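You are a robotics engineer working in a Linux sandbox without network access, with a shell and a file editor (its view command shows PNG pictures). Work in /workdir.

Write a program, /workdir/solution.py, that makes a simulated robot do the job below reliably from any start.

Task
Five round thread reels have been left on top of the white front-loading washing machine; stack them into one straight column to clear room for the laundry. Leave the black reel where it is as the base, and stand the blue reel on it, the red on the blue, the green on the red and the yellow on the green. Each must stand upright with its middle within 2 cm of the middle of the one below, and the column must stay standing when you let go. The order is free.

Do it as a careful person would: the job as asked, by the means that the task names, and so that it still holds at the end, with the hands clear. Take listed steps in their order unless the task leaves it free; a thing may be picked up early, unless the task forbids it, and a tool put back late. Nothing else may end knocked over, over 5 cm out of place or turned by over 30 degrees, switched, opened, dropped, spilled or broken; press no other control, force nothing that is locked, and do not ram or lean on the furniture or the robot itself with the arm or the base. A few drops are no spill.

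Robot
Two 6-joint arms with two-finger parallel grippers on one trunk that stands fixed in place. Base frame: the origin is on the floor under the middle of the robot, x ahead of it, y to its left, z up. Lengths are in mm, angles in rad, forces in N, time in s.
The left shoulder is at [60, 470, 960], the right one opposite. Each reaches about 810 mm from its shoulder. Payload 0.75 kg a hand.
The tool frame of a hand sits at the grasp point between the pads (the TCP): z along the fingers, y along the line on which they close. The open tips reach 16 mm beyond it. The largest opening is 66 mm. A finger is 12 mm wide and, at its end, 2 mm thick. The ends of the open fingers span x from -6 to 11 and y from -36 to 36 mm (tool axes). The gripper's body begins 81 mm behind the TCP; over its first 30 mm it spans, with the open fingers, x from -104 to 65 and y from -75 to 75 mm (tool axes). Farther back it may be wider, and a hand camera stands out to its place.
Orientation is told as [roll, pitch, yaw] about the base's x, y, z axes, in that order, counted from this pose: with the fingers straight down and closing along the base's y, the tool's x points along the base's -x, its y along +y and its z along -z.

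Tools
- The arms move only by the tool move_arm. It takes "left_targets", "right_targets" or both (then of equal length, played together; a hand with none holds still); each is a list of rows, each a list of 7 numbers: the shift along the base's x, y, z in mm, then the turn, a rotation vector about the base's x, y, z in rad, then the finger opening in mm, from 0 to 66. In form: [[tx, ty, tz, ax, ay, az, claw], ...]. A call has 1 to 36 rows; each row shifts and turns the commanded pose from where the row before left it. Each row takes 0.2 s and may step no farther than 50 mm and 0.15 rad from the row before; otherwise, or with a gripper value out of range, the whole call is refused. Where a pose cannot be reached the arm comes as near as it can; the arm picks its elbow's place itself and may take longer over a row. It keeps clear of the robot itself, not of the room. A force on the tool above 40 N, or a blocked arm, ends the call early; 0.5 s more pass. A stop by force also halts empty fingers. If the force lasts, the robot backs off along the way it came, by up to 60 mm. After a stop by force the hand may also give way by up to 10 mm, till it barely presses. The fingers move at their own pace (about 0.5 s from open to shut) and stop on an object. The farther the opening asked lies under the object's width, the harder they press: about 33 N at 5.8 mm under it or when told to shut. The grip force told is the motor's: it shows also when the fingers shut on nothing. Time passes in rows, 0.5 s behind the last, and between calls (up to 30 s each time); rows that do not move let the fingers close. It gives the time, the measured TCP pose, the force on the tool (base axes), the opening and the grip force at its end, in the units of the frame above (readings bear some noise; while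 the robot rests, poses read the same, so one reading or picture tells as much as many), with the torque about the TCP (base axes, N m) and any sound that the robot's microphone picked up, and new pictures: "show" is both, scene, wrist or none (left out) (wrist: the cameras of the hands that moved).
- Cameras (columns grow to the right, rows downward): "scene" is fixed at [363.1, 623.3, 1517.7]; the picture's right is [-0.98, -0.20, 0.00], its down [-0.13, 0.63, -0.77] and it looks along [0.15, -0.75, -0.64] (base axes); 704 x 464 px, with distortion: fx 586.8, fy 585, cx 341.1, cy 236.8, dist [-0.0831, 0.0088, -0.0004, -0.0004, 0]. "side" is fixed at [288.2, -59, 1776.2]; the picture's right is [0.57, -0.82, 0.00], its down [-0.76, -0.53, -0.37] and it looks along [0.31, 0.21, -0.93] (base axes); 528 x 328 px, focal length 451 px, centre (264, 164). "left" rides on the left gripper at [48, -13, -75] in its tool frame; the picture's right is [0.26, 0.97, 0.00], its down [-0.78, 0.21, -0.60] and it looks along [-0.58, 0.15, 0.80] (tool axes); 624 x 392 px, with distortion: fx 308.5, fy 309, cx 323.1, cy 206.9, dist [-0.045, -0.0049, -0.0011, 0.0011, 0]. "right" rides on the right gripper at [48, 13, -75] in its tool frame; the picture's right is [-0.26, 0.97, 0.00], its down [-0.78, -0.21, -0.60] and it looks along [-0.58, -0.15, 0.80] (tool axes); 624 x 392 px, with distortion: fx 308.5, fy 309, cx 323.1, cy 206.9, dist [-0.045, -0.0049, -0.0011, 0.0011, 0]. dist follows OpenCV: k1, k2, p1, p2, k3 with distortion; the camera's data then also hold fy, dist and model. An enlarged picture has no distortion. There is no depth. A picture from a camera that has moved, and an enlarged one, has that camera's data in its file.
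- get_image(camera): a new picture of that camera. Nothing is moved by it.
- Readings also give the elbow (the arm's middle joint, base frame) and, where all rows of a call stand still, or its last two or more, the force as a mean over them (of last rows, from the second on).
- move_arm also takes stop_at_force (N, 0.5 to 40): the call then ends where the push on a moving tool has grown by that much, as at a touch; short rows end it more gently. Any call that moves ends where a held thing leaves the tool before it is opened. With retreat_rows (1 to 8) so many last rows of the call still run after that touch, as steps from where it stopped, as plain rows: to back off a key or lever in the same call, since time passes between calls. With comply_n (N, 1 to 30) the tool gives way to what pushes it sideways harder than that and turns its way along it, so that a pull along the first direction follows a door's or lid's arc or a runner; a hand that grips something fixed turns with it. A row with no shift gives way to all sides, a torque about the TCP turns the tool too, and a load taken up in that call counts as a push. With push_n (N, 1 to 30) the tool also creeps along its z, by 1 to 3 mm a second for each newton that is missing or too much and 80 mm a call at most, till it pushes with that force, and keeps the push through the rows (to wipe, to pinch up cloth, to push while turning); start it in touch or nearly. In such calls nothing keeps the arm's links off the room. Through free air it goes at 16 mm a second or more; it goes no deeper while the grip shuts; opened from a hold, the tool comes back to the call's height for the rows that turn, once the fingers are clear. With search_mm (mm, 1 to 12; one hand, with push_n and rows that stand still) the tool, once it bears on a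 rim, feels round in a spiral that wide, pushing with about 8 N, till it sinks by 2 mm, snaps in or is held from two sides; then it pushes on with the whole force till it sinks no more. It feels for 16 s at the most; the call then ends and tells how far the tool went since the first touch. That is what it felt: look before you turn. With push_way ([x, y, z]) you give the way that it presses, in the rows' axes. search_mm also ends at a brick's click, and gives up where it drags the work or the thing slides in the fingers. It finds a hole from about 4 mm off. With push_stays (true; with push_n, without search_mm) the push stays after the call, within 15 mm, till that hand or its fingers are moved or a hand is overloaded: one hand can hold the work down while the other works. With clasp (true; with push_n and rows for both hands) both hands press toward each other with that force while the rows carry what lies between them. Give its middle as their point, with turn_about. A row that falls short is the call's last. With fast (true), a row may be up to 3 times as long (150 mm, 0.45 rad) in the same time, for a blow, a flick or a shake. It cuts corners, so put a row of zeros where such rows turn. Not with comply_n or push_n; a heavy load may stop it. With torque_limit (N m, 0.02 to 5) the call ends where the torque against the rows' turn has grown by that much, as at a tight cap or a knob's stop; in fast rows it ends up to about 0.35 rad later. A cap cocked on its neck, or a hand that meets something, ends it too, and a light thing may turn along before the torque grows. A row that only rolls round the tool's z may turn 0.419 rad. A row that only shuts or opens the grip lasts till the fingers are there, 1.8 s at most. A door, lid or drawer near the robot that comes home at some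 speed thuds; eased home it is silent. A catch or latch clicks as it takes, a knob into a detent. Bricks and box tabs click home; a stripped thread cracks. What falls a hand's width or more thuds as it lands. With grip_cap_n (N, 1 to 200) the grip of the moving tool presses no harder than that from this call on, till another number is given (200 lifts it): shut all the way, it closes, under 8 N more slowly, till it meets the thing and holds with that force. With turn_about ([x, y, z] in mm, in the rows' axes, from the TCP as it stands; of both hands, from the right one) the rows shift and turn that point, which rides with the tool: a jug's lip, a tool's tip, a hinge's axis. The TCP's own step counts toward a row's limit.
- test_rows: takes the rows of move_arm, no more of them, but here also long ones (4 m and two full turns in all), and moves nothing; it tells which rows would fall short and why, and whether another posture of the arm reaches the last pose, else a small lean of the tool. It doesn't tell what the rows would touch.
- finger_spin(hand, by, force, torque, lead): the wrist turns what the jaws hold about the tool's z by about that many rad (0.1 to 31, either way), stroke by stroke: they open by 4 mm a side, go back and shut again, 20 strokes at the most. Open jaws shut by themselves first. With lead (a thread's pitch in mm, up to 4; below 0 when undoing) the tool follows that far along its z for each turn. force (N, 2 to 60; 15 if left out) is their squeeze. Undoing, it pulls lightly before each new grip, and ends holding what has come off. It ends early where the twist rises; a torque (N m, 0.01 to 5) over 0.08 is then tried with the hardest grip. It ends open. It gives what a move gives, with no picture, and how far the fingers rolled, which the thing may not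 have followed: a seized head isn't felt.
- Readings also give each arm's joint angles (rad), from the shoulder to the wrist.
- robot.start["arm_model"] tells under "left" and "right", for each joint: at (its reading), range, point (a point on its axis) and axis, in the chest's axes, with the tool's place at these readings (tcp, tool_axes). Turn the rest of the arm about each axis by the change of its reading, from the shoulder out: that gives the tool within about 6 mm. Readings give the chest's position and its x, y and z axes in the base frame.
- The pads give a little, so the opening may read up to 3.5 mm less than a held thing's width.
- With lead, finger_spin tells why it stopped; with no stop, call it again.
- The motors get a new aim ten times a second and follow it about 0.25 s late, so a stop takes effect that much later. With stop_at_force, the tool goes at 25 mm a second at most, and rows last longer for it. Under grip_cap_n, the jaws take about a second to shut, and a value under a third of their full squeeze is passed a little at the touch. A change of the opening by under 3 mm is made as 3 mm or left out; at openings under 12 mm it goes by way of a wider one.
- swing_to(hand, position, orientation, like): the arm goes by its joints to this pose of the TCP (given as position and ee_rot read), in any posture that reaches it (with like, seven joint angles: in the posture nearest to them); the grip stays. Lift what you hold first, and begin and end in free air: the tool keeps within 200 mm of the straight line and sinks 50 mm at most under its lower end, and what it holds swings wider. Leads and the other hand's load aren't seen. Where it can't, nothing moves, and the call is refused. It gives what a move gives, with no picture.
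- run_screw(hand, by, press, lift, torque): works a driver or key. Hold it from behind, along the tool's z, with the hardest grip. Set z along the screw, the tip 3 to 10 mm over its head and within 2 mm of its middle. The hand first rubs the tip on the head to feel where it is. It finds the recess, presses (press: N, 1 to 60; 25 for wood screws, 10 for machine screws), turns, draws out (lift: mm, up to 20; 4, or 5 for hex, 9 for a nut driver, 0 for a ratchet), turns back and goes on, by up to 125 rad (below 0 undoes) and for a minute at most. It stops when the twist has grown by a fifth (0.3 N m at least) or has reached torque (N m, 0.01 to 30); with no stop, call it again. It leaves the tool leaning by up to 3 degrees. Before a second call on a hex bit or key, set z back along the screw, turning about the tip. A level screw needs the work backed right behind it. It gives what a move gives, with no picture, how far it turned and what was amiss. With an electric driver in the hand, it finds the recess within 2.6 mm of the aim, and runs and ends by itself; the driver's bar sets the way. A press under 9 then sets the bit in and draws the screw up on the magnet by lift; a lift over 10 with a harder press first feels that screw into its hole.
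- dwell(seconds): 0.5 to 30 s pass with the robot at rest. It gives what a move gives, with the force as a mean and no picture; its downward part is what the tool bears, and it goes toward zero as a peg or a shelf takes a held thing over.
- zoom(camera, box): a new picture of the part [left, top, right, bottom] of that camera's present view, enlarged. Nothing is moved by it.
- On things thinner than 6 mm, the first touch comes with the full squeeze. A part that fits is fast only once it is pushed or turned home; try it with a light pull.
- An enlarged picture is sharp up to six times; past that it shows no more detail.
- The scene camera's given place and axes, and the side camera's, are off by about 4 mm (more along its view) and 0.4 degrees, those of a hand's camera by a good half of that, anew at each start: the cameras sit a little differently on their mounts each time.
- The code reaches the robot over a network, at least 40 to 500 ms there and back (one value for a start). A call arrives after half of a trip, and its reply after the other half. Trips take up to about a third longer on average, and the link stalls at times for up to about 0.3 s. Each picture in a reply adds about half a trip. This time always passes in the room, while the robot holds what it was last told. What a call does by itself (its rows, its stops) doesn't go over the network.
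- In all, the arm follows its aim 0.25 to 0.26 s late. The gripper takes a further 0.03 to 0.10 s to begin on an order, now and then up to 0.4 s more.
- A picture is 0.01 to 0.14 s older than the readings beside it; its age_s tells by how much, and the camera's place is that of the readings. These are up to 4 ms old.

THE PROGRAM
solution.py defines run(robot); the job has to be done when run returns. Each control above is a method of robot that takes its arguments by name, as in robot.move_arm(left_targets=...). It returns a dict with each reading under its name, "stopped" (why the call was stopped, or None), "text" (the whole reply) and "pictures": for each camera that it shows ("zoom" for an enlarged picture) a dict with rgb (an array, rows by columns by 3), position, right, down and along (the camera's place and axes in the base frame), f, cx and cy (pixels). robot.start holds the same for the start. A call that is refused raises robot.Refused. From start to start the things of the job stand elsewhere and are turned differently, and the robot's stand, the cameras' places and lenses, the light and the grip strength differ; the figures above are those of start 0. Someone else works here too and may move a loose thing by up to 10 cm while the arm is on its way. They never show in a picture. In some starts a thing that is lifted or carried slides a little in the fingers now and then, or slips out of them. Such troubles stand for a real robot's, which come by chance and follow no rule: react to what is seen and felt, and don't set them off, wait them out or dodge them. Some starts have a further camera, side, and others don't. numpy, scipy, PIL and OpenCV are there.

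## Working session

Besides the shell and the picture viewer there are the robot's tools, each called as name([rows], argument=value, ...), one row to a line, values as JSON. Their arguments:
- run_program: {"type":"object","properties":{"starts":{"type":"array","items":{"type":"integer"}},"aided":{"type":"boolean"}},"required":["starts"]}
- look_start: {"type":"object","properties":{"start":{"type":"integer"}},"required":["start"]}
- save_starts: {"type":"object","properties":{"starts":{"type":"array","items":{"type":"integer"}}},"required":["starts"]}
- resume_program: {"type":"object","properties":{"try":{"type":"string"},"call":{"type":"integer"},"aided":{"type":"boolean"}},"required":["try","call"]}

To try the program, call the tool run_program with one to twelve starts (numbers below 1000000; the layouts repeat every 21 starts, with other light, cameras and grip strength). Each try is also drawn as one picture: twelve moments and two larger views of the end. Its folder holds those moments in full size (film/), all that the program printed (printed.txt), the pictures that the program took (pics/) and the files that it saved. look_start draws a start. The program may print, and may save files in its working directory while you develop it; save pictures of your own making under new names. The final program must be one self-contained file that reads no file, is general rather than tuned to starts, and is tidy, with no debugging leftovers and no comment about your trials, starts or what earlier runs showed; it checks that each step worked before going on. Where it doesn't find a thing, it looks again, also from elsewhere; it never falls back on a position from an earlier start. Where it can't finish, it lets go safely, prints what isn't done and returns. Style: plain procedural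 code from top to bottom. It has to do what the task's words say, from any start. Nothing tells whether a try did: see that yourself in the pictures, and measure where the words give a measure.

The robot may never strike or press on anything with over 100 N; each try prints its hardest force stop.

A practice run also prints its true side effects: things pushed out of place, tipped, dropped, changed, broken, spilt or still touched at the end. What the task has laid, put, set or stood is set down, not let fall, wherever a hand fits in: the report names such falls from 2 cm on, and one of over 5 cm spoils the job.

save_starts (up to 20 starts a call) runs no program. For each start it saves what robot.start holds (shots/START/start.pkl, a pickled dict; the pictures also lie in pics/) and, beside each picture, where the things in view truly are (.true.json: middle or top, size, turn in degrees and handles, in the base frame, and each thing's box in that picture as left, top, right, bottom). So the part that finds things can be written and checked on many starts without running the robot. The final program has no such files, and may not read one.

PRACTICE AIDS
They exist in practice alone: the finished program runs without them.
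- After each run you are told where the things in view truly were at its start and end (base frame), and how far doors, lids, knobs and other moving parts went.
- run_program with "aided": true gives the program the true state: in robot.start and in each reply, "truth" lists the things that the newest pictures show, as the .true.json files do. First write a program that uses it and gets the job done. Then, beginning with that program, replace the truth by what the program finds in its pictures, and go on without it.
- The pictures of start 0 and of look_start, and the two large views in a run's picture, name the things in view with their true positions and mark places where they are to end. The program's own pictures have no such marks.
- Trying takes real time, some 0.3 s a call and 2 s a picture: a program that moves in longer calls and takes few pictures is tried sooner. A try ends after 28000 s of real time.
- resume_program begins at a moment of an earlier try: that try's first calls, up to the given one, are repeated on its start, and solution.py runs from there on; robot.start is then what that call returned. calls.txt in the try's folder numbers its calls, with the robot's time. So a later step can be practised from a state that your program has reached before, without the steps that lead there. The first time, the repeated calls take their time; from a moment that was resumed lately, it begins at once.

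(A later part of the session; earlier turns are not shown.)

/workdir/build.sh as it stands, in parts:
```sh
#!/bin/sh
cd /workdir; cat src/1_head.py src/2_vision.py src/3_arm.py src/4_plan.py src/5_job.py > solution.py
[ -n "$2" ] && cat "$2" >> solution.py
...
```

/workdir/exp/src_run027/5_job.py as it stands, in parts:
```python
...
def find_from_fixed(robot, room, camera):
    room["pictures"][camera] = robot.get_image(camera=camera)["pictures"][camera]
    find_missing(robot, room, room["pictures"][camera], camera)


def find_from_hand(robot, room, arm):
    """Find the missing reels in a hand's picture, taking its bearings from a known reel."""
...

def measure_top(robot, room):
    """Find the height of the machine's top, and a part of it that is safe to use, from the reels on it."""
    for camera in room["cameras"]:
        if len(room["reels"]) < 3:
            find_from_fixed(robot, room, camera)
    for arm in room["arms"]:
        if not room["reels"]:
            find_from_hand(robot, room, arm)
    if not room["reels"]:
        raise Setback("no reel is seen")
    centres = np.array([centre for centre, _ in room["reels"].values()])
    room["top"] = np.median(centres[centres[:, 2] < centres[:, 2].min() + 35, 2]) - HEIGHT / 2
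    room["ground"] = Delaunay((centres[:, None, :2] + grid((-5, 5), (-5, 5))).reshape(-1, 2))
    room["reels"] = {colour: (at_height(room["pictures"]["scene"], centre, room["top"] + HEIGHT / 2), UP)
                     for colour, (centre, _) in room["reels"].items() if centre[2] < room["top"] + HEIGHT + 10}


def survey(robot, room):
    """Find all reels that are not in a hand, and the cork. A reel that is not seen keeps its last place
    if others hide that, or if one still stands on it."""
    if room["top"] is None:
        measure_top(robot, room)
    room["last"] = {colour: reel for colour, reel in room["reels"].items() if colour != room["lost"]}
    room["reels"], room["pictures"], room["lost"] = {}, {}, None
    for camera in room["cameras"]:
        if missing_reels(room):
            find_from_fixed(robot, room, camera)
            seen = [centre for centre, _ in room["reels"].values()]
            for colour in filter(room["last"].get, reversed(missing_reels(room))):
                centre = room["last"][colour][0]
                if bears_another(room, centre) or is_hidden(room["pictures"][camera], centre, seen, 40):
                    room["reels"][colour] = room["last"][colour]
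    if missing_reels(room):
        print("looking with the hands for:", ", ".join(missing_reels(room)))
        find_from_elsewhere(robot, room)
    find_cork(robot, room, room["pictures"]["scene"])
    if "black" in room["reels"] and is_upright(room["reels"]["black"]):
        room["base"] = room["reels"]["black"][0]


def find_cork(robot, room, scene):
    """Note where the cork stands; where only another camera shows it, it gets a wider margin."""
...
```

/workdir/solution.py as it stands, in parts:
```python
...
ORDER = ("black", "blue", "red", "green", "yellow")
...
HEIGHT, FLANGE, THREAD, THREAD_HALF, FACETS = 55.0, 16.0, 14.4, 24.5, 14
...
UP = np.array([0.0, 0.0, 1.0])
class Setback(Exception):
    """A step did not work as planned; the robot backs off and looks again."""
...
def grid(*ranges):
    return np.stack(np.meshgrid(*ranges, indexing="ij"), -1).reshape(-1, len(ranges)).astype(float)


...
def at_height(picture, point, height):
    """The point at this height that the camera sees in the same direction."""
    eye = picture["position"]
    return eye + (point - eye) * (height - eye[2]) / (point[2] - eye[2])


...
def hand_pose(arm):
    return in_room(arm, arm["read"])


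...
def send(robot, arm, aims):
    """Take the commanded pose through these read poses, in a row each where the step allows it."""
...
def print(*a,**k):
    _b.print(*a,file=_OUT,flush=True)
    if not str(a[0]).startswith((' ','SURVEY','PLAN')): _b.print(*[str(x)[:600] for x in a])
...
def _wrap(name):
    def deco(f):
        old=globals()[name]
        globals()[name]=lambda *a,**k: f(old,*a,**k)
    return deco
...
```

```bash
cd /workdir; python - <<'E'
import re
p='src/5_job.py'; s=open(p).read()
old=s[s.index('def measure_top'):s.index('def survey')]
new='''def measure_top(robot, room):
    """Find the height of the machine's top from the reels on it. A reel far off the others' height is sought anew."""
    for camera in room["cameras"]:
        if len(room["reels"]) < 3:
            find_from_fixed(robot, room, camera)
    for arm in room["arms"]:
        if not room["reels"]:
            find_from_hand(robot, room, arm)
    if not room["reels"]:
        raise Setback("no reel is seen")
    height = np.median([centre[2] for centre, _ in room["reels"].values()])
    room["top"] = height - HEIGHT / 2
    room["reels"] = {colour: (at_height(room["pictures"]["scene"], centre, height), UP)
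                     for colour, (centre, _) in room["reels"].items() if abs(centre[2] - height) < 20}


'''
s=s.replace(old,new)
s=s.replace('''    find_cork(robot, room, room["pictures"]["scene"])
    if "black"''','''    find_cork(robot, room, room["pictures"]["scene"])
    if room["reels"] and room["ground"] is None:
        centres = np.array([centre for centre, _ in room["reels"].values()])
        room["ground"] = Delaunay((centres[:, None, :2] + grid((-5, 5), (-5, 5))).reshape(-1, 2))
    if "black"''')
open(p,'w').write(s)
E
./build.sh debug; python -c "import ast;ast.parse(open('solution.py').read())"
```

```text
(no output)
```

run_program(starts=[46,1000,2345,7771,12006,33333,50017,123456,250009,500500,777777,999998])

```text
start 46: the program ran to its end; ended at 331 s after 220 calls; force stops 0; side effects: none; picture: runs/028_start46/film.png
truly, at the start (base frame, mm): thread reel middle [487.0, 111.0, 877.0], turned 65.0 degrees; thread reel middle [542.0, 34.0, 877.0], turned -104.0 degrees; thread reel middle [483.0, -156.0, 877.0], turned 44.0 degrees; thread reel middle [590.0, 139.0, 877.0], turned -75.0 degrees; thread reel middle [604.0, -168.0, 877.0], turned -24.0 degrees; cork middle [415.0, -250.0, 865.0], turned -90.0 degrees; washing machine program dial middle [372.0, -25.0, 776.0], turned to 0.0 degrees (shut 0.0, open 315.0); washing machine soap drawer middle [463.0, 156.0, 770.0], slid to 0.0 (shut 0.0, open 200.0); washing machine power button middle [380.0, -180.0, 760.0], slid to -0.0 (shut 0.0, open 2.0)
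truly, at the end (base frame, mm): thread reel middle [541.0, 35.0, 932.0], turned 62.0 degrees; thread reel middle [542.0, 34.0, 877.0], turned -104.0 degrees; thread reel middle [541.0, 36.0, 987.0], turned 86.0 degrees; thread reel middle [542.0, 32.0, 1042.0], turned -56.0 degrees; thread reel middle [543.0, 36.0, 1097.0], turned 16.0 degrees; cork middle [415.0, -250.0, 865.0], turned -90.0 degrees; washing machine program dial middle [372.0, -25.0, 776.0], turned to 0.0 degrees (shut 0.0, open 315.0); washing machine soap drawer middle [463.0, 156.0, 770.0], slid to 0.0 (shut 0.0, open 200.0); washing machine power button middle [380.0, -180.0, 760.0], slid to -0.0 (shut 0.0, open 2.0)
truly, parts that move: washing machine program dial turns from 0 (shut) to 315 (open) degrees: 0 at the start, 0 to 0 on the way, 0 at the end; washing machine soap drawer slides from 0 (shut) to 200 (open) mm: 0 at the start, 0 to 0 on the way, 0 at the end; washing machine power button slides from 0 (shut) to 2 (open) mm: -0 at the start, -0 to -0 on the way, -0 at the end; washing machine start button slides from 0 (shut) to 2 (open) mm: -0 at the start, -0 to -0 on the way, -0 at the end; spin dryer lid turns from 0 (shut) to 92 (open) degrees: -0 at the start, -0 to -0 on the way, -0 at the end
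done: the five reels stand in one column

start 1000: the program ran to its end; ended at 436 s after 278 calls; force stops 0; side effects: none; picture: runs/028_start1000/film.png
truly, at the start (base frame, mm): thread reel middle [519.0, 117.0, 877.0], turned -162.0 degrees; thread reel middle [585.0, -121.0, 877.0], turned -69.0 degrees; thread reel middle [523.0, -235.0, 877.0], turned 176.0 degrees; thread reel middle [633.0, 89.0, 877.0], turned -160.0 degrees; thread reel middle [637.0, -216.0, 877.0], turned -155.0 degrees; cork middle [480.0, -281.0, 865.0], turned -90.0 degrees; washing machine power button middle [380.0, -180.0, 760.0], slid to -0.0 (shut 0.0, open 2.0); washing machine program dial middle [372.0, -25.0, 776.0], turned to 0.0 degrees (shut 0.0, open 315.0); washing machine start button middle [380.0, -285.0, 760.0], slid to -0.0 (shut 0.0, open 2.0); spin dryer lid middle [675.0, 570.0, 808.0], turned to -0.0 degrees (shut 0.0, open 92.0)
truly, at the end (base frame, mm): thread reel middle [585.0, -122.0, 932.0], turned 140.0 degrees; thread reel middle [585.0, -121.0, 877.0], turned -69.0 degrees; thread reel middle [584.0, -121.0, 987.0], turned 164.0 degrees; thread reel middle [584.0, -123.0, 1042.0], turned -161.0 degrees; thread reel middle [587.0, -122.0, 1097.0], turned -163.0 degrees; cork middle [480.0, -281.0, 865.0], turned -90.0 degrees; washing machine power button middle [380.0, -180.0, 760.0], slid to -0.0 (shut 0.0, open 2.0); washing machine program dial middle [372.0, -25.0, 776.0], turned to 0.0 degrees (shut 0.0, open 315.0); washing machine start button middle [380.0, -285.0, 760.0], slid to -0.0 (shut 0.0, open 2.0); spin dryer lid middle [675.0, 570.0, 808.0], turned to -0.0 degrees (shut 0.0, open 92.0)
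truly, parts that move: washing machine power button slides from 0 (shut) to 2 (open) mm: -0 at the start, -0 to -0 on the way, -0 at the end; washing machine program dial turns from 0 (shut) to 315 (open) degrees: 0 at the start, 0 to 0 on the way, 0 at the end; washing machine start button slides from 0 (shut) to 2 (open) mm: -0 at the start, -0 to -0 on the way, -0 at the end; spin dryer lid turns from 0 (shut) to 92 (open) degrees: -0 at the start, -0 to -0 on the way, -0 at the end; washing machine soap drawer slides from 0 (shut) to 200 (open) mm: 0 at the start, 0 to 0 on the way, 0 at the end
done: the five reels stand in one column

start 2345: the program ran to its end; ended at 588 s after 321 calls; force stops 0; side effects: none; picture: runs/028_start2345/film.png
truly, at the start (base frame, mm): thread reel middle [535.0, 143.0, 877.0], turned -48.0 degrees; thread reel middle [599.0, -97.0, 877.0], turned -9.0 degrees; thread reel middle [525.0, -164.0, 877.0], turned -137.0 degrees; thread reel middle [659.0, 135.0, 877.0], turned -11.0 degrees; thread reel middle [664.0, -128.0, 877.0], turned 58.0 degrees; cork middle [480.0, -214.0, 865.0], turned -90.0 degrees; washing machine program dial middle [372.0, -25.0, 776.0], turned to 0.0 degrees (shut 0.0, open 315.0); washing machine power button middle [380.0, -180.0, 760.0], slid to -0.0 (shut 0.0, open 2.0); washing machine soap drawer middle [463.0, 156.0, 770.0], slid to 0.0 (shut 0.0, open 200.0)
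truly, at the end (base frame, mm): thread reel middle [599.0, -100.0, 932.0], turned -61.0 degrees; thread reel middle [599.0, -97.0, 877.0], turned -9.0 degrees; thread reel middle [598.0, -98.0, 987.0], turned -153.0 degrees; thread reel middle [600.0, -95.0, 1042.0], turned -29.0 degrees; thread reel middle [603.0, -93.0, 1097.0], turned 28.0 degrees; cork middle [480.0, -214.0, 865.0], turned -90.0 degrees; washing machine program dial middle [372.0, -25.0, 776.0], turned to 0.0 degrees (shut 0.0, open 315.0); washing machine power button middle [380.0, -180.0, 760.0], slid to -0.0 (shut 0.0, open 2.0); washing machine soap drawer middle [463.0, 156.0, 770.0], slid to 0.0 (shut 0.0, open 200.0)
truly, parts that move: washing machine program dial turns from 0 (shut) to 315 (open) degrees: 0 at the start, 0 to 0 on the way, 0 at the end; washing machine power button slides from 0 (shut) to 2 (open) mm: -0 at the start, -0 to -0 on the way, -0 at the end; washing machine soap drawer slides from 0 (shut) to 200 (open) mm: 0 at the start, 0 to 0 on the way, 0 at the end; spin dryer lid turns from 0 (shut) to 92 (open) degrees: -0 at the start, -0 to -0 on the way, -0 at the end
done: the five reels stand in one column

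start 7771: the program ran to its end; ended at 605 s after 286 calls; force stops 0; side effects: none; picture: runs/028_start7771/film.png
truly, at the start (base frame, mm): thread reel middle [540.0, 211.0, 877.0], turned -92.0 degrees; thread reel middle [603.0, 50.0, 877.0], turned 122.0 degrees; thread reel middle [559.0, -60.0, 877.0], turned -93.0 degrees; thread reel middle [652.0, 199.0, 877.0], turned 152.0 degrees; thread reel middle [664.0, -45.0, 877.0], turned 5.0 degrees; cork middle [480.0, -130.0, 865.0], turned -90.0 degrees; washing machine program dial middle [372.0, -25.0, 776.0], turned to 0.0 degrees (shut 0.0, open 315.0); washing machine power button middle [380.0, -180.0, 760.0], slid to -0.0 (shut 0.0, open 2.0); washing machine soap drawer middle [463.0, 155.0, 770.0], slid to 0.0 (shut 0.0, open 200.0); washing machine start button middle [380.0, -285.0, 760.0], slid to -0.0 (shut 0.0, open 2.0)
truly, at the end (base frame, mm): thread reel middle [604.0, 48.0, 932.0], turned -63.0 degrees; thread reel middle [603.0, 50.0, 877.0], turned 122.0 degrees; thread reel middle [607.0, 48.0, 987.0], turned -92.0 degrees; thread reel middle [605.0, 48.0, 1042.0], turned 126.0 degrees; thread reel middle [607.0, 45.0, 1097.0], turned -21.0 degrees; cork middle [480.0, -130.0, 865.0], turned -90.0 degrees; washing machine program dial middle [372.0, -25.0, 776.0], turned to 0.0 degrees (shut 0.0, open 315.0); washing machine power button middle [380.0, -180.0, 760.0], slid to -0.0 (shut 0.0, open 2.0); washing machine soap drawer middle [463.0, 155.0, 770.0], slid to 0.0 (shut 0.0, open 200.0); washing machine start button middle [380.0, -285.0, 760.0], slid to -0.0 (shut 0.0, open 2.0)
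truly, parts that move: washing machine program dial turns from 0 (shut) to 315 (open) degrees: 0 at the start, 0 to 0 on the way, 0 at the end; washing machine power button slides from 0 (shut) to 2 (open) mm: -0 at the start, -0 to -0 on the way, -0 at the end; washing machine soap drawer slides from 0 (shut) to 200 (open) mm: 0 at the start, 0 to 0 on the way, 0 at the end; washing machine start button slides from 0 (shut) to 2 (open) mm: -0 at the start, -0 to -0 on the way, -0 at the end; spin dryer lid turns from 0 (shut) to 92 (open) degrees: -0 at the start, -0 to -0 on the way, -0 at the end; spin dryer lock lever turns from 0 (shut) to 60 (open) degrees: -0 at the start, -0 to -0 on the way, -0 at the end; spin dryer power switch turns from 0 (shut) to 60 (open) degrees: -0 at the start, -0 to -0 on the way, -0 at the end
done: the five reels stand in one column

start 12006: the program ran to its end; ended at 478 s after 276 calls; force stops 0; side effects: none; picture: runs/028_start12006/film.png
truly, at the start (base frame, mm): thread reel middle [536.0, 32.0, 877.0], turned 60.0 degrees; thread reel middle [617.0, -98.0, 877.0], turned -98.0 degrees; thread reel middle [533.0, -230.0, 877.0], turned -154.0 degrees; thread reel middle [637.0, 72.0, 877.0], turned -54.0 degrees; thread reel middle [638.0, -200.0, 877.0], turned 46.0 degrees; cork middle [480.0, -293.0, 865.0], turned -90.0 degrees; washing machine power button middle [380.0, -180.0, 760.0], slid to -0.0 (shut 0.0, open 2.0); washing machine start button middle [380.0, -285.0, 760.0], slid to -0.0 (shut 0.0, open 2.0); washing machine program dial middle [372.0, -25.0, 776.0], turned to 0.0 degrees (shut 0.0, open 315.0); washing machine soap drawer middle [463.0, 155.0, 770.0], slid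 to 0.0 (shut 0.0, open 200.0)
truly, at the end (base frame, mm): thread reel middle [616.0, -97.0, 932.0], turned 37.0 degrees; thread reel middle [617.0, -98.0, 877.0], turned -98.0 degrees; thread reel middle [616.0, -98.0, 987.0], turned -86.0 degrees; thread reel middle [617.0, -95.0, 1042.0], turned -62.0 degrees; thread reel middle [617.0, -93.0, 1097.0], turned 22.0 degrees; cork middle [480.0, -293.0, 865.0], turned -90.0 degrees; washing machine power button middle [380.0, -180.0, 760.0], slid to -0.0 (shut 0.0, open 2.0); washing machine program dial middle [372.0, -25.0, 776.0], turned to 0.0 degrees (shut 0.0, open 315.0); washing machine start button middle [380.0, -285.0, 760.0], slid to -0.0 (shut 0.0, open 2.0); washing machine soap drawer middle [463.0, 155.0, 770.0], slid to 0.0 (shut 0.0, open 200.0)
truly, parts that move: washing machine power button slides from 0 (shut) to 2 (open) mm: -0 at the start, -0 to -0 on the way, -0 at the end; washing machine start button slides from 0 (shut) to 2 (open) mm: -0 at the start, -0 to -0 on the way, -0 at the end; washing machine program dial turns from 0 (shut) to 315 (open) degrees: 0 at the start, 0 to 0 on the way, 0 at the end; washing machine soap drawer slides from 0 (shut) to 200 (open) mm: 0 at the start, 0 to 0 on the way, 0 at the end
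done: the five reels stand in one column

start 33333: the program ran to its end; ended at 388 s after 214 calls; force stops 0; side effects: none; picture: runs/028_start33333/film.png
truly, at the start (base frame, mm): thread reel middle [534.0, 39.0, 877.0], turned 175.0 degrees; thread reel middle [605.0, -11.0, 877.0], turned 158.0 degrees; thread reel middle [542.0, -107.0, 877.0], turned -19.0 degrees; thread reel middle [634.0, 63.0, 877.0], turned 102.0 degrees; thread reel middle [640.0, -131.0, 877.0], turned -164.0 degrees; washing machine program dial middle [372.0, -75.0, 776.0], turned to 0.0 degrees (shut 0.0, open 315.0); cork middle [480.0, -249.0, 865.0], turned -90.0 degrees; washing machine power button middle [380.0, -230.0, 760.0], slid to -0.0 (shut 0.0, open 2.0); washing machine soap drawer middle [463.0, 105.0, 770.0], slid to 0.0 (shut 0.0, open 200.0); washing machine start button middle [380.0, -335.0, 760.0], slid to -0.0 (shut 0.0, open 2.0)
truly, at the end (base frame, mm): thread reel middle [604.0, -11.0, 932.0], turned 177.0 degrees; thread reel middle [605.0, -11.0, 877.0], turned 158.0 degrees; thread reel middle [604.0, -9.0, 987.0], turned 4.0 degrees; thread reel middle [603.0, -12.0, 1042.0], turned 115.0 degrees; thread reel middle [604.0, -11.0, 1097.0], turned -132.0 degrees; washing machine program dial middle [372.0, -75.0, 776.0], turned to 0.0 degrees (shut 0.0, open 315.0); cork middle [480.0, -249.0, 865.0], turned -90.0 degrees; washing machine soap drawer middle [463.0, 105.0, 770.0], slid to 0.0 (shut 0.0, open 200.0); washing machine power button middle [380.0, -230.0, 760.0], slid to -0.0 (shut 0.0, open 2.0); washing machine start button middle [380.0, -335.0, 760.0], slid to -0.0 (shut 0.0, open 2.0)
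truly, parts that move: washing machine program dial turns from 0 (shut) to 315 (open) degrees: 0 at the start, 0 to 0 on the way, 0 at the end; washing machine power button slides from 0 (shut) to 2 (open) mm: -0 at the start, -0 to -0 on the way, -0 at the end; washing machine soap drawer slides from 0 (shut) to 200 (open) mm: 0 at the start, 0 to 0 on the way, 0 at the end; washing machine start button slides from 0 (shut) to 2 (open) mm: -0 at the start, -0 to -0 on the way, -0 at the end; spin dryer lid turns from 0 (shut) to 92 (open) degrees: -0 at the start, -0 to -0 on the way, -0 at the end; extractor shutter lever turns from 0 (shut) to 60 (open) degrees: -0 at the start, -0 to -0 on the way, -0 at the end
done: the five reels stand in one column

start 50017: the program ran to its end; ended at 403 s after 216 calls; force stops 0; side effects: none; picture: runs/028_start50017/film.png
truly, at the start (base frame, mm): thread reel middle [465.0, 26.0, 877.0], turned 149.0 degrees; thread reel middle [551.0, -103.0, 877.0], turned 50.0 degrees; thread reel middle [469.0, -208.0, 877.0], turned -68.0 degrees; thread reel middle [567.0, 60.0, 877.0], turned -90.0 degrees; thread reel middle [575.0, -179.0, 877.0], turned 84.0 degrees; cork middle [397.0, -300.0, 865.0], turned -90.0 degrees; washing machine program dial middle [372.0, -75.0, 776.0], turned to 0.0 degrees (shut 0.0, open 315.0); washing machine soap drawer middle [463.0, 105.0, 770.0], slid to 0.0 (shut 0.0, open 200.0); washing machine power button middle [380.0, -230.0, 760.0], slid to -0.0 (shut 0.0, open 2.0); washing machine start button middle [380.0, -335.0, 760.0], slid to -0.0 (shut 0.0, open 2.0)
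truly, at the end (base frame, mm): thread reel middle [551.0, -103.0, 932.0], turned 136.0 degrees; thread reel middle [551.0, -103.0, 877.0], turned 50.0 degrees; thread reel middle [550.0, -106.0, 987.0], turned -34.0 degrees; thread reel middle [551.0, -105.0, 1042.0], turned -90.0 degrees; thread reel middle [554.0, -103.0, 1097.0], turned 63.0 degrees; cork middle [397.0, -300.0, 865.0], turned -90.0 degrees; washing machine program dial middle [372.0, -75.0, 776.0], turned to 0.0 degrees (shut 0.0, open 315.0); washing machine soap drawer middle [463.0, 105.0, 770.0], slid to 0.0 (shut 0.0, open 200.0); washing machine power button middle [380.0, -230.0, 760.0], slid to -0.0 (shut 0.0, open 2.0); washing machine start button middle [380.0, -335.0, 760.0], slid to -0.0 (shut 0.0, open 2.0)
truly, parts that move: washing machine program dial turns from 0 (shut) to 315 (open) degrees: 0 at the start, 0 to 0 on the way, 0 at the end; washing machine soap drawer slides from 0 (shut) to 200 (open) mm: 0 at the start, 0 to 0 on the way, 0 at the end; washing machine power button slides from 0 (shut) to 2 (open) mm: -0 at the start, -0 to -0 on the way, -0 at the end; washing machine start button slides from 0 (shut) to 2 (open) mm: -0 at the start, -0 to -0 on the way, -0 at the end
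done: the five reels stand in one column

start 123456: the program ran to its end; ended at 384 s after 228 calls; force stops 0; side effects: none; picture: runs/028_start123456/film.png
truly, at the start (base frame, mm): thread reel middle [494.0, 73.0, 877.0], turned 107.0 degrees; thread reel middle [548.0, -26.0, 877.0], turned -79.0 degrees; thread reel middle [478.0, -168.0, 877.0], turned 114.0 degrees; thread reel middle [616.0, 100.0, 877.0], turned -147.0 degrees; thread reel middle [610.0, -160.0, 877.0], turned -17.0 degrees; cork middle [448.0, -250.0, 865.0], turned -90.0 degrees; washing machine program dial middle [372.0, -25.0, 776.0], turned to 0.0 degrees (shut 0.0, open 315.0); washing machine power button middle [380.0, -180.0, 760.0], slid to -0.0 (shut 0.0, open 2.0); washing machine soap drawer middle [463.0, 155.0, 770.0], slid to 0.0 (shut 0.0, open 200.0); washing machine start button middle [380.0, -285.0, 760.0], slid to -0.0 (shut 0.0, open 2.0)
truly, at the end (base frame, mm): thread reel middle [546.0, -28.0, 932.0], turned 110.0 degrees; thread reel middle [548.0, -26.0, 877.0], turned -79.0 degrees; thread reel middle [548.0, -29.0, 987.0], turned -179.0 degrees; thread reel middle [548.0, -28.0, 1042.0], turned -129.0 degrees; thread reel middle [549.0, -28.0, 1097.0], turned 35.0 degrees; cork middle [448.0, -250.0, 865.0], turned -90.0 degrees; washing machine program dial middle [372.0, -25.0, 776.0], turned to 0.0 degrees (shut 0.0, open 315.0); washing machine power button middle [380.0, -180.0, 760.0], slid to -0.0 (shut 0.0, open 2.0); washing machine soap drawer middle [463.0, 155.0, 770.0], slid to 0.0 (shut 0.0, open 200.0); washing machine start button middle [380.0, -285.0, 760.0], slid to -0.0 (shut 0.0, open 2.0)
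truly, parts that move: washing machine program dial turns from 0 (shut) to 315 (open) degrees: 0 at the start, 0 to 0 on the way, 0 at the end; washing machine power button slides from 0 (shut) to 2 (open) mm: -0 at the start, -0 to -0 on the way, -0 at the end; washing machine soap drawer slides from 0 (shut) to 200 (open) mm: 0 at the start, 0 to 0 on the way, 0 at the end; washing machine start button slides from 0 (shut) to 2 (open) mm: -0 at the start, -0 to -0 on the way, -0 at the end; spin dryer lid turns from 0 (shut) to 92 (open) degrees: -0 at the start, -0 to -0 on the way, -0 at the end
done: the five reels stand in one column

start 250009: the program ran to its end; ended at 338 s after 241 calls; force stops 0; side effects: none; picture: runs/028_start250009/film.png
truly, at the start (base frame, mm): thread reel middle [487.0, 111.0, 877.0], turned 65.0 degrees; thread reel middle [542.0, 34.0, 877.0], turned -104.0 degrees; thread reel middle [483.0, -156.0, 877.0], turned 44.0 degrees; thread reel middle [590.0, 139.0, 877.0], turned -75.0 degrees; thread reel middle [604.0, -168.0, 877.0], turned -24.0 degrees; cork middle [415.0, -250.0, 865.0], turned -90.0 degrees; washing machine program dial middle [372.0, -25.0, 776.0], turned to 0.0 degrees (shut 0.0, open 315.0); washing machine power button middle [380.0, -180.0, 760.0], slid to -0.0 (shut 0.0, open 2.0); washing machine start button middle [380.0, -285.0, 760.0], slid to -0.0 (shut 0.0, open 2.0); washing machine soap drawer middle [463.0, 155.0, 770.0], slid to 0.0 (shut 0.0, open 200.0)
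truly, at the end (base frame, mm): thread reel middle [541.0, 35.0, 932.0], turned 62.0 degrees; thread reel middle [542.0, 34.0, 877.0], turned -104.0 degrees; thread reel middle [542.0, 33.0, 987.0], turned 100.0 degrees; thread reel middle [541.0, 32.0, 1042.0], turned -56.0 degrees; thread reel middle [540.0, 33.0, 1097.0], turned 20.0 degrees; cork middle [415.0, -250.0, 865.0], turned -90.0 degrees; washing machine program dial middle [372.0, -25.0, 776.0], turned to 0.0 degrees (shut 0.0, open 315.0); washing machine power button middle [380.0, -180.0, 760.0], slid to -0.0 (shut 0.0, open 2.0); washing machine start button middle [380.0, -285.0, 760.0], slid to -0.0 (shut 0.0, open 2.0); washing machine soap drawer middle [463.0, 155.0, 770.0], slid to 0.0 (shut 0.0, open 200.0)
truly, parts that move: washing machine program dial turns from 0 (shut) to 315 (open) degrees: 0 at the start, 0 to 0 on the way, 0 at the end; washing machine power button slides from 0 (shut) to 2 (open) mm: -0 at the start, -0 to -0 on the way, -0 at the end; washing machine start button slides from 0 (shut) to 2 (open) mm: -0 at the start, -0 to -0 on the way, -0 at the end; washing machine soap drawer slides from 0 (shut) to 200 (open) mm: 0 at the start, 0 to 0 on the way, 0 at the end; spin dryer lid turns from 0 (shut) to 92 (open) degrees: -0 at the start, -0 to -0 on the way, -0 at the end
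done: the five reels stand in one column

start 500500: the program ran to its end; ended at 409 s after 231 calls; force stops 0; side effects: none; picture: runs/028_start500500/film.png
truly, at the start (base frame, mm): thread reel middle [519.0, 114.0, 877.0], turned -74.0 degrees; thread reel middle [602.0, -3.0, 877.0], turned -70.0 degrees; thread reel middle [533.0, -128.0, 877.0], turned 74.0 degrees; thread reel middle [655.0, 108.0, 877.0], turned 53.0 degrees; thread reel middle [648.0, -162.0, 877.0], turned 151.0 degrees; cork middle [480.0, -207.0, 865.0], turned -90.0 degrees; washing machine program dial middle [372.0, -125.0, 776.0], turned to 0.0 degrees (shut 0.0, open 315.0); washing machine power button middle [380.0, -280.0, 760.0], slid to -0.0 (shut 0.0, open 2.0); washing machine soap drawer middle [463.0, 55.0, 770.0], slid to 0.0 (shut 0.0, open 200.0)
truly, at the end (base frame, mm): thread reel middle [602.0, -2.0, 932.0], turned -49.0 degrees; thread reel middle [602.0, -3.0, 877.0], turned -70.0 degrees; thread reel middle [604.0, -5.0, 987.0], turned 126.0 degrees; thread reel middle [605.0, -4.0, 1042.0], turned 22.0 degrees; thread reel middle [606.0, -5.0, 1097.0], turned 142.0 degrees; cork middle [480.0, -207.0, 865.0], turned -90.0 degrees; washing machine program dial middle [372.0, -125.0, 776.0], turned to 0.0 degrees (shut 0.0, open 315.0); washing machine power button middle [380.0, -280.0, 760.0], slid to -0.0 (shut 0.0, open 2.0); washing machine soap drawer middle [463.0, 55.0, 770.0], slid to 0.0 (shut 0.0, open 200.0)
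truly, parts that move: washing machine program dial turns from 0 (shut) to 315 (open) degrees: 0 at the start, 0 to 0 on the way, 0 at the end; washing machine power button slides from 0 (shut) to 2 (open) mm: -0 at the start, -0 to -0 on the way, -0 at the end; washing machine soap drawer slides from 0 (shut) to 200 (open) mm: 0 at the start, 0 to 0 on the way, 0 at the end; spin dryer lid turns from 0 (shut) to 92 (open) degrees: -0 at the start, -0 to -0 on the way, -0 at the end; spin dryer lock lever turns from 0 (shut) to 60 (open) degrees: -0 at the start, -0 to -0 on the way, -0 at the end; washing machine start button slides from 0 (shut) to 2 (open) mm: -0 at the start, -0 to -0 on the way, -0 at the end; spin dryer power switch turns from 0 (shut) to 60 (open) degrees: -0 at the start, -0 to -0 on the way, -0 at the end; extractor fan power switch turns from 0 (shut) to 60 (open) degrees: -0 at the start, -0 to -0 on the way, -0 at the end
done: the five reels stand in one column

start 777777: the program ran to its end; ended at 398 s after 234 calls; force stops 0; side effects: none; picture: runs/028_start777777/film.png
truly, at the start (base frame, mm): thread reel middle [516.0, 212.0, 877.0], turned -73.0 degrees; thread reel middle [589.0, 24.0, 877.0], turned -98.0 degrees; thread reel middle [528.0, -104.0, 877.0], turned 92.0 degrees; thread reel middle [637.0, 216.0, 877.0], turned 111.0 degrees; thread reel middle [655.0, -143.0, 877.0], turned -61.0 degrees; cork middle [480.0, -168.0, 865.0], turned -90.0 degrees; washing machine program dial middle [372.0, -25.0, 776.0], turned to 0.0 degrees (shut 0.0, open 315.0); washing machine soap drawer middle [463.0, 155.0, 770.0], slid to 0.0 (shut 0.0, open 200.0); washing machine power button middle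 [380.0, -180.0, 760.0], slid to -0.0 (shut 0.0, open 2.0); washing machine start button middle [380.0, -285.0, 760.0], slid to -0.0 (shut 0.0, open 2.0)
truly, at the end (base frame, mm): thread reel middle [588.0, 25.0, 932.0], turned -63.0 degrees; thread reel middle [589.0, 24.0, 877.0], turned -97.0 degrees; thread reel middle [589.0, 25.0, 987.0], turned 104.0 degrees; thread reel middle [590.0, 23.0, 1042.0], turned 109.0 degrees; thread reel middle [588.0, 23.0, 1097.0], turned -75.0 degrees; cork middle [480.0, -168.0, 865.0], turned -90.0 degrees; washing machine program dial middle [372.0, -25.0, 776.0], turned to 0.0 degrees (shut 0.0, open 315.0); washing machine soap drawer middle [463.0, 155.0, 770.0], slid to 0.0 (shut 0.0, open 200.0); washing machine power button middle [380.0, -180.0, 760.0], slid to -0.0 (shut 0.0, open 2.0); washing machine start button middle [380.0, -285.0, 760.0], slid to -0.0 (shut 0.0, open 2.0)
truly, parts that move: washing machine program dial turns from 0 (shut) to 315 (open) degrees: 0 at the start, 0 to 0 on the way, 0 at the end; washing machine soap drawer slides from 0 (shut) to 200 (open) mm: 0 at the start, 0 to 0 on the way, 0 at the end; washing machine power button slides from 0 (shut) to 2 (open) mm: -0 at the start, -0 to -0 on the way, -0 at the end; washing machine start button slides from 0 (shut) to 2 (open) mm: -0 at the start, -0 to -0 on the way, -0 at the end; spin dryer lid turns from 0 (shut) to 92 (open) degrees: -0 at the start, -0 to -0 on the way, -0 at the end; spin dryer lock lever turns from 0 (shut) to 60 (open) degrees: -0 at the start, -0 to -0 on the way, -0 at the end; spin dryer power switch turns from 0 (shut) to 60 (open) degrees: -0 at the start, -0 to -0 on the way, -0 at the end; extractor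 shutter lever turns from 0 (shut) to 60 (open) degrees: -0 at the start, -0 to -0 on the way, -0 at the end
done: the five reels stand in one column

start 999998: the program ran to its end; ended at 794 s after 384 calls; force stops 0; side effects: none; picture: runs/028_start999998/film.png
truly, at the start (base frame, mm): thread reel middle [562.0, 168.0, 877.0], turned -173.0 degrees; thread reel middle [642.0, -32.0, 877.0], turned 107.0 degrees; thread reel middle [574.0, -97.0, 877.0], turned 49.0 degrees; thread reel middle [709.0, 159.0, 877.0], turned -85.0 degrees; thread reel middle [690.0, -83.0, 877.0], turned 2.0 degrees; cork middle [530.0, -148.0, 865.0], turned -90.0 degrees; washing machine power button middle [430.0, -130.0, 760.0], slid to -0.0 (shut 0.0, open 2.0); washing machine program dial middle [422.0, 25.0, 776.0], turned to 0.0 degrees (shut 0.0, open 315.0); washing machine start button middle [430.0, -235.0, 760.0], slid to -0.0 (shut 0.0, open 2.0)
truly, at the end (base frame, mm): thread reel middle [643.0, -32.0, 932.0], turned -160.0 degrees; thread reel middle [642.0, -32.0, 877.0], turned 107.0 degrees; thread reel middle [643.0, -32.0, 987.0], turned 40.0 degrees; thread reel middle [641.0, -36.0, 1042.0], turned -100.0 degrees; thread reel middle [640.0, -37.0, 1097.0], turned -10.0 degrees; cork middle [530.0, -148.0, 865.0], turned -90.0 degrees; washing machine power button middle [430.0, -130.0, 760.0], slid to -0.0 (shut 0.0, open 2.0); washing machine program dial middle [422.0, 25.0, 776.0], turned to 0.0 degrees (shut 0.0, open 315.0); washing machine start button middle [430.0, -235.0, 760.0], slid to -0.0 (shut 0.0, open 2.0)
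truly, parts that move: washing machine power button slides from 0 (shut) to 2 (open) mm: -0 at the start, -0 to -0 on the way, -0 at the end; washing machine program dial turns from 0 (shut) to 315 (open) degrees: 0 at the start, 0 to 0 on the way, 0 at the end; washing machine start button slides from 0 (shut) to 2 (open) mm: -0 at the start, -0 to -0 on the way, -0 at the end; washing machine soap drawer slides from 0 (shut) to 200 (open) mm: 0 at the start, 0 to 0 on the way, 0 at the end; washing machine door turns from 0 (shut) to 130 (open) degrees: 0 at the start, 0 to 0 on the way, 0 at the end; spin dryer power switch turns from 0 (shut) to 60 (open) degrees: -0 at the start, -0 to -0 on the way, -0 at the end
done: the five reels stand in one column
```

```bash
cd /workdir; cat build.sh; cp -r src exp/src_run028
cat > exp/slip.py <<'E'

# ======== EXPERIMENT: open the fingers once while carrying, to exercise the recovery
_S={'n':0,'done':False}
@_wrap('move')
def _(old,robot,arm,poses,pace=14.0):
    old(robot,arm,poses,pace)
    rng=np.random.default_rng(int(abs(robot.start['left_position'][0]*10+robot.start['pictures']['scene']['position'][0]*100)))
    colour=ORDER[1+rng.integers(3)]; when=1+rng.integers(2)
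    if arm['held'] and arm['held']['colour']==colour and not _S['done']:
        _S['n']+=1
        if _S['n']==when:
            _S['done']=True
            print('INJECT drop',colour,'move',when,'at',hand_pose(arm)[0])
            robot.move_arm(**{arm['name']+'_targets':[[0,0,0,0,0,0,40.0]]*2})
            send(robot,arm,[arm['aim']]*4)
E
./build.sh debug exp/slip.py; python -c "import ast;ast.parse(open('solution.py').read())"
```

```text
#!/bin/sh
cd /workdir; cat src/1_head.py src/2_vision.py src/3_arm.py src/4_plan.py src/5_job.py > solution.py
[ -n "$2" ] && cat "$2" >> solution.py
[ "$1" = debug ] && cat src/debug.py >> solution.py
python3 -c "import ast;ast.parse(open('/workdir/solution.py').read())"
```

run_program(starts=[0,3,4,5,8,9])

```text
start 0: the program crashed; ended at 0 s after 0 calls; force stops 0; side effects: none; picture: runs/029_start0/film.png
truly, at the start (base frame, mm): thread reel middle [516.0, 212.0, 877.0], turned -73.0 degrees; thread reel middle [589.0, 24.0, 877.0], turned -98.0 degrees; thread reel middle [528.0, -104.0, 877.0], turned 92.0 degrees; thread reel middle [637.0, 216.0, 877.0], turned 111.0 degrees; thread reel middle [655.0, -143.0, 877.0], turned -61.0 degrees; cork middle [480.0, -168.0, 865.0], turned -90.0 degrees; washing machine soap drawer middle [463.0, 155.0, 770.0], slid to 0.0 (shut 0.0, open 200.0); washing machine program dial middle [372.0, -25.0, 776.0], turned to 0.0 degrees (shut 0.0, open 315.0); washing machine power button middle [380.0, -180.0, 760.0], slid to -0.0 (shut 0.0, open 2.0); washing machine start button middle [380.0, -285.0, 760.0], slid to -0.0 (shut 0.0, open 2.0)
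truly, at the end (base frame, mm): thread reel middle [516.0, 212.0, 877.0], turned -73.0 degrees; thread reel middle [589.0, 24.0, 877.0], turned -98.0 degrees; thread reel middle [528.0, -104.0, 877.0], turned 92.0 degrees; thread reel middle [637.0, 216.0, 877.0], turned 111.0 degrees; thread reel middle [655.0, -143.0, 877.0], turned -61.0 degrees; cork middle [480.0, -168.0, 865.0], turned -90.0 degrees; washing machine soap drawer middle [463.0, 155.0, 770.0], slid to 0.0 (shut 0.0, open 200.0); washing machine program dial middle [372.0, -25.0, 776.0], turned to 0.0 degrees (shut 0.0, open 315.0); washing machine power button middle [380.0, -180.0, 760.0], slid to -0.0 (shut 0.0, open 2.0); washing machine start button middle [380.0, -285.0, 760.0], slid to -0.0 (shut 0.0, open 2.0)
truly, parts that move: washing machine soap drawer slides from 0 (shut) to 200 (open) mm: 0 at the start, 0 to 0 on the way, 0 at the end; washing machine program dial turns from 0 (shut) to 315 (open) degrees: 0 at the start, 0 to 0 on the way, 0 at the end; washing machine power button slides from 0 (shut) to 2 (open) mm: -0 at the start, -0 to -0 on the way, -0 at the end; washing machine start button slides from 0 (shut) to 2 (open) mm: -0 at the start, -0 to -0 on the way, -0 at the end
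Traceback (most recent call last):
  File "solution.py", line 1249, in <module>
    @_wrap('move')
     ^^^^^
NameError: name '_wrap' is not defined

start 3: the program crashed; ended at 0 s after 0 calls; force stops 0; side effects: none; picture: runs/029_start3/film.png
truly, at the start (base frame, mm): thread reel middle [471.0, 112.0, 877.0], turned 169.0 degrees; thread reel middle [548.0, 38.0, 877.0], turned -142.0 degrees; thread reel middle [467.0, -200.0, 877.0], turned -2.0 degrees; thread reel middle [599.0, 99.0, 877.0], turned -86.0 degrees; thread reel middle [601.0, -202.0, 877.0], turned 107.0 degrees; cork middle [421.0, -250.0, 865.0], turned -90.0 degrees; washing machine program dial middle [372.0, -25.0, 776.0], turned to 0.0 degrees (shut 0.0, open 315.0); washing machine power button middle [380.0, -180.0, 760.0], slid to -0.0 (shut 0.0, open 2.0); washing machine soap drawer middle [463.0, 155.0, 770.0], slid to 0.0 (shut 0.0, open 200.0); washing machine start button middle [380.0, -285.0, 760.0], slid to -0.0 (shut 0.0, open 2.0)
truly, at the end (base frame, mm): thread reel middle [471.0, 112.0, 877.0], turned 169.0 degrees; thread reel middle [548.0, 38.0, 877.0], turned -142.0 degrees; thread reel middle [467.0, -200.0, 877.0], turned -2.0 degrees; thread reel middle [599.0, 99.0, 877.0], turned -86.0 degrees; thread reel middle [601.0, -202.0, 877.0], turned 107.0 degrees; cork middle [421.0, -250.0, 865.0], turned -90.0 degrees; washing machine program dial middle [372.0, -25.0, 776.0], turned to 0.0 degrees (shut 0.0, open 315.0); washing machine power button middle [380.0, -180.0, 760.0], slid to -0.0 (shut 0.0, open 2.0); washing machine soap drawer middle [463.0, 155.0, 770.0], slid to 0.0 (shut 0.0, open 200.0); washing machine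 start button middle [380.0, -285.0, 760.0], slid to -0.0 (shut 0.0, open 2.0)
truly, parts that move: washing machine program dial turns from 0 (shut) to 315 (open) degrees: 0 at the start, 0 to 0 on the way, 0 at the end; washing machine power button slides from 0 (shut) to 2 (open) mm: -0 at the start, -0 to -0 on the way, -0 at the end; washing machine soap drawer slides from 0 (shut) to 200 (open) mm: 0 at the start, 0 to 0 on the way, 0 at the end; washing machine start button slides from 0 (shut) to 2 (open) mm: -0 at the start, -0 to -0 on the way, -0 at the end
Traceback (most recent call last):
  File "solution.py", line 1249, in <module>
    @_wrap('move')
     ^^^^^
NameError: name '_wrap' is not defined

start 4: the program crashed; ended at 0 s after 0 calls; force stops 0; side effects: none; picture: runs/029_start4/film.png
truly, at the start (base frame, mm): thread reel middle [487.0, 111.0, 877.0], turned 65.0 degrees; thread reel middle [542.0, 34.0, 877.0], turned -104.0 degrees; thread reel middle [483.0, -156.0, 877.0], turned 44.0 degrees; thread reel middle [590.0, 139.0, 877.0], turned -75.0 degrees; thread reel middle [604.0, -168.0, 877.0], turned -24.0 degrees; cork middle [415.0, -250.0, 865.0], turned -90.0 degrees; washing machine program dial middle [372.0, -25.0, 776.0], turned to 0.0 degrees (shut 0.0, open 315.0); washing machine power button middle [380.0, -180.0, 760.0], slid to -0.0 (shut 0.0, open 2.0); washing machine start button middle [380.0, -285.0, 760.0], slid to -0.0 (shut 0.0, open 2.0); washing machine soap drawer middle [463.0, 155.0, 770.0], slid to 0.0 (shut 0.0, open 200.0)
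truly, at the end (base frame, mm): thread reel middle [487.0, 111.0, 877.0], turned 65.0 degrees; thread reel middle [542.0, 34.0, 877.0], turned -104.0 degrees; thread reel middle [483.0, -156.0, 877.0], turned 44.0 degrees; thread reel middle [590.0, 139.0, 877.0], turned -75.0 degrees; thread reel middle [604.0, -168.0, 877.0], turned -24.0 degrees; cork middle [415.0, -250.0, 865.0], turned -90.0 degrees; washing machine program dial middle [372.0, -25.0, 776.0], turned to 0.0 degrees (shut 0.0, open 315.0); washing machine power button middle [380.0, -180.0, 760.0], slid to -0.0 (shut 0.0, open 2.0); washing machine start button middle [380.0, -285.0, 760.0], slid to -0.0 (shut 0.0, open 2.0); washing machine soap drawer middle [463.0, 155.0, 770.0], slid to 0.0 (shut 0.0, open 200.0)
truly, parts that move: washing machine program dial turns from 0 (shut) to 315 (open) degrees: 0 at the start, 0 to 0 on the way, 0 at the end; washing machine power button slides from 0 (shut) to 2 (open) mm: -0 at the start, -0 to -0 on the way, -0 at the end; washing machine start button slides from 0 (shut) to 2 (open) mm: -0 at the start, -0 to -0 on the way, -0 at the end; washing machine soap drawer slides from 0 (shut) to 200 (open) mm: 0 at the start, 0 to 0 on the way, 0 at the end
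Traceback (most recent call last):
  File "solution.py", line 1249, in <module>
    @_wrap('move')
     ^^^^^
NameError: name '_wrap' is not defined

start 5: the program crashed; ended at 0 s after 0 calls; force stops 0; side effects: none; picture: runs/029_start5/film.png
truly, at the start (base frame, mm): thread reel middle [467.0, 46.0, 877.0], turned -15.0 degrees; thread reel middle [523.0, -99.0, 877.0], turned -30.0 degrees; thread reel middle [470.0, -159.0, 877.0], turned -35.0 degrees; thread reel middle [592.0, 16.0, 877.0], turned 3.0 degrees; thread reel middle [588.0, -192.0, 877.0], turned 179.0 degrees; cork middle [422.0, -300.0, 865.0], turned -90.0 degrees; washing machine program dial middle [372.0, -75.0, 776.0], turned to 0.0 degrees (shut 0.0, open 315.0); washing machine power button middle [380.0, -230.0, 760.0], slid to -0.0 (shut 0.0, open 2.0); washing machine soap drawer middle [463.0, 105.0, 770.0], slid to 0.0 (shut 0.0, open 200.0); washing machine start button middle [380.0, -335.0, 760.0], slid to -0.0 (shut 0.0, open 2.0)
truly, at the end (base frame, mm): thread reel middle [467.0, 46.0, 877.0], turned -15.0 degrees; thread reel middle [523.0, -99.0, 877.0], turned -30.0 degrees; thread reel middle [470.0, -159.0, 877.0], turned -35.0 degrees; thread reel middle [592.0, 16.0, 877.0], turned 3.0 degrees; thread reel middle [588.0, -192.0, 877.0], turned 179.0 degrees; cork middle [422.0, -300.0, 865.0], turned -90.0 degrees; washing machine program dial middle [372.0, -75.0, 776.0], turned to 0.0 degrees (shut 0.0, open 315.0); washing machine power button middle [380.0, -230.0, 760.0], slid to -0.0 (shut 0.0, open 2.0); washing machine soap drawer middle [463.0, 105.0, 770.0], slid to 0.0 (shut 0.0, open 200.0); washing machine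 start button middle [380.0, -335.0, 760.0], slid to -0.0 (shut 0.0, open 2.0)
truly, parts that move: washing machine program dial turns from 0 (shut) to 315 (open) degrees: 0 at the start, 0 to 0 on the way, 0 at the end; washing machine power button slides from 0 (shut) to 2 (open) mm: -0 at the start, -0 to -0 on the way, -0 at the end; washing machine soap drawer slides from 0 (shut) to 200 (open) mm: 0 at the start, 0 to 0 on the way, 0 at the end; washing machine start button slides from 0 (shut) to 2 (open) mm: -0 at the start, -0 to -0 on the way, -0 at the end
Traceback (most recent call last):
  File "solution.py", line 1249, in <module>
    @_wrap('move')
     ^^^^^
NameError: name '_wrap' is not defined

start 8: the program crashed; ended at 0 s after 0 calls; force stops 0; side effects: none; picture: runs/029_start8/film.png
truly, at the start (base frame, mm): thread reel middle [534.0, 62.0, 877.0], turned 19.0 degrees; thread reel middle [588.0, -42.0, 877.0], turned -33.0 degrees; thread reel middle [514.0, -190.0, 877.0], turned -31.0 degrees; thread reel middle [648.0, 38.0, 877.0], turned -106.0 degrees; thread reel middle [638.0, -202.0, 877.0], turned -81.0 degrees; washing machine program dial middle [372.0, -25.0, 776.0], turned to 0.0 degrees (shut 0.0, open 315.0); washing machine power button middle [380.0, -180.0, 760.0], slid to -0.0 (shut 0.0, open 2.0); cork middle [480.0, -293.0, 865.0], turned -90.0 degrees; washing machine start button middle [380.0, -285.0, 760.0], slid to -0.0 (shut 0.0, open 2.0)
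truly, at the end (base frame, mm): thread reel middle [534.0, 62.0, 877.0], turned 19.0 degrees; thread reel middle [588.0, -42.0, 877.0], turned -33.0 degrees; thread reel middle [514.0, -190.0, 877.0], turned -31.0 degrees; thread reel middle [648.0, 38.0, 877.0], turned -106.0 degrees; thread reel middle [638.0, -202.0, 877.0], turned -81.0 degrees; washing machine program dial middle [372.0, -25.0, 776.0], turned to 0.0 degrees (shut 0.0, open 315.0); washing machine power button middle [380.0, -180.0, 760.0], slid to -0.0 (shut 0.0, open 2.0); cork middle [480.0, -293.0, 865.0], turned -90.0 degrees; washing machine start button middle [380.0, -285.0, 760.0], slid to -0.0 (shut 0.0, open 2.0)
truly, parts that move: washing machine program dial turns from 0 (shut) to 315 (open) degrees: 0 at the start, 0 to 0 on the way, 0 at the end; washing machine power button slides from 0 (shut) to 2 (open) mm: -0 at the start, -0 to -0 on the way, -0 at the end; washing machine start button slides from 0 (shut) to 2 (open) mm: -0 at the start, -0 to -0 on the way, -0 at the end
Traceback (most recent call last):
  File "solution.py", line 1249, in <module>
    @_wrap('move')
     ^^^^^
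NameError: name '_wrap' is not defined

start 9: the program crashed; ended at 0 s after 0 calls; force stops 0; side effects: none; picture: runs/029_start9/film.png
truly, at the start (base frame, mm): thread reel middle [526.0, 75.0, 877.0], turned 10.0 degrees; thread reel middle [586.0, -94.0, 877.0], turned 173.0 degrees; thread reel middle [533.0, -168.0, 877.0], turned 121.0 degrees; thread reel middle [641.0, 104.0, 877.0], turned -147.0 degrees; thread reel middle [656.0, -167.0, 877.0], turned 75.0 degrees; washing machine program dial middle [372.0, -125.0, 776.0], turned to 0.0 degrees (shut 0.0, open 315.0); cork middle [480.0, -296.0, 865.0], turned -90.0 degrees; washing machine power button middle [380.0, -280.0, 760.0], slid to -0.0 (shut 0.0, open 2.0); washing machine soap drawer middle [463.0, 55.0, 770.0], slid to 0.0 (shut 0.0, open 200.0); washing machine start button middle [380.0, -385.0, 760.0], slid to -0.0 (shut 0.0, open 2.0)
truly, at the end (base frame, mm): thread reel middle [526.0, 75.0, 877.0], turned 10.0 degrees; thread reel middle [586.0, -94.0, 877.0], turned 173.0 degrees; thread reel middle [533.0, -168.0, 877.0], turned 121.0 degrees; thread reel middle [641.0, 104.0, 877.0], turned -147.0 degrees; thread reel middle [656.0, -167.0, 877.0], turned 75.0 degrees; washing machine program dial middle [372.0, -125.0, 776.0], turned to 0.0 degrees (shut 0.0, open 315.0); cork middle [480.0, -296.0, 865.0], turned -90.0 degrees; washing machine power button middle [380.0, -280.0, 760.0], slid to -0.0 (shut 0.0, open 2.0); washing machine soap drawer middle [463.0, 55.0, 770.0], slid to 0.0 (shut 0.0, open 200.0); washing machine start button middle [380.0, -385.0, 760.0], slid to -0.0 (shut 0.0, open 2.0)
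truly, parts that move: washing machine program dial turns from 0 (shut) to 315 (open) degrees: 0 at the start, 0 to 0 on the way, 0 at the end; washing machine power button slides from 0 (shut) to 2 (open) mm: -0 at the start, -0 to -0 on the way, -0 at the end; washing machine soap drawer slides from 0 (shut) to 200 (open) mm: 0 at the start, 0 to 0 on the way, 0 at the end; washing machine start button slides from 0 (shut) to 2 (open) mm: -0 at the start, -0 to -0 on the way, -0 at the end
Traceback (most recent call last):
  File "solution.py", line 1249, in <module>
    @_wrap('move')
     ^^^^^
NameError: name '_wrap' is not defined
```

```bash
cd /workdir; cat > build.sh <<'E'
#!/bin/sh
cd /workdir; cat src/1_head.py src/2_vision.py src/3_arm.py src/4_plan.py src/5_job.py > solution.py
[ "$1" = debug ] && cat src/debug.py >> solution.py
[ -n "$2" ] && cat "$2" >> solution.py
mkdir -p /tmp/load && cd /tmp/load && python3 -c "import runpy;print('loads:',runpy.run_path('/workdir/solution.py')['run'])"
E
./build.sh debug exp/slip.py
```

```text
loads: <function _wrap.<locals>.deco.<locals>.<lambda> at 0x7f091d7dd580>
```

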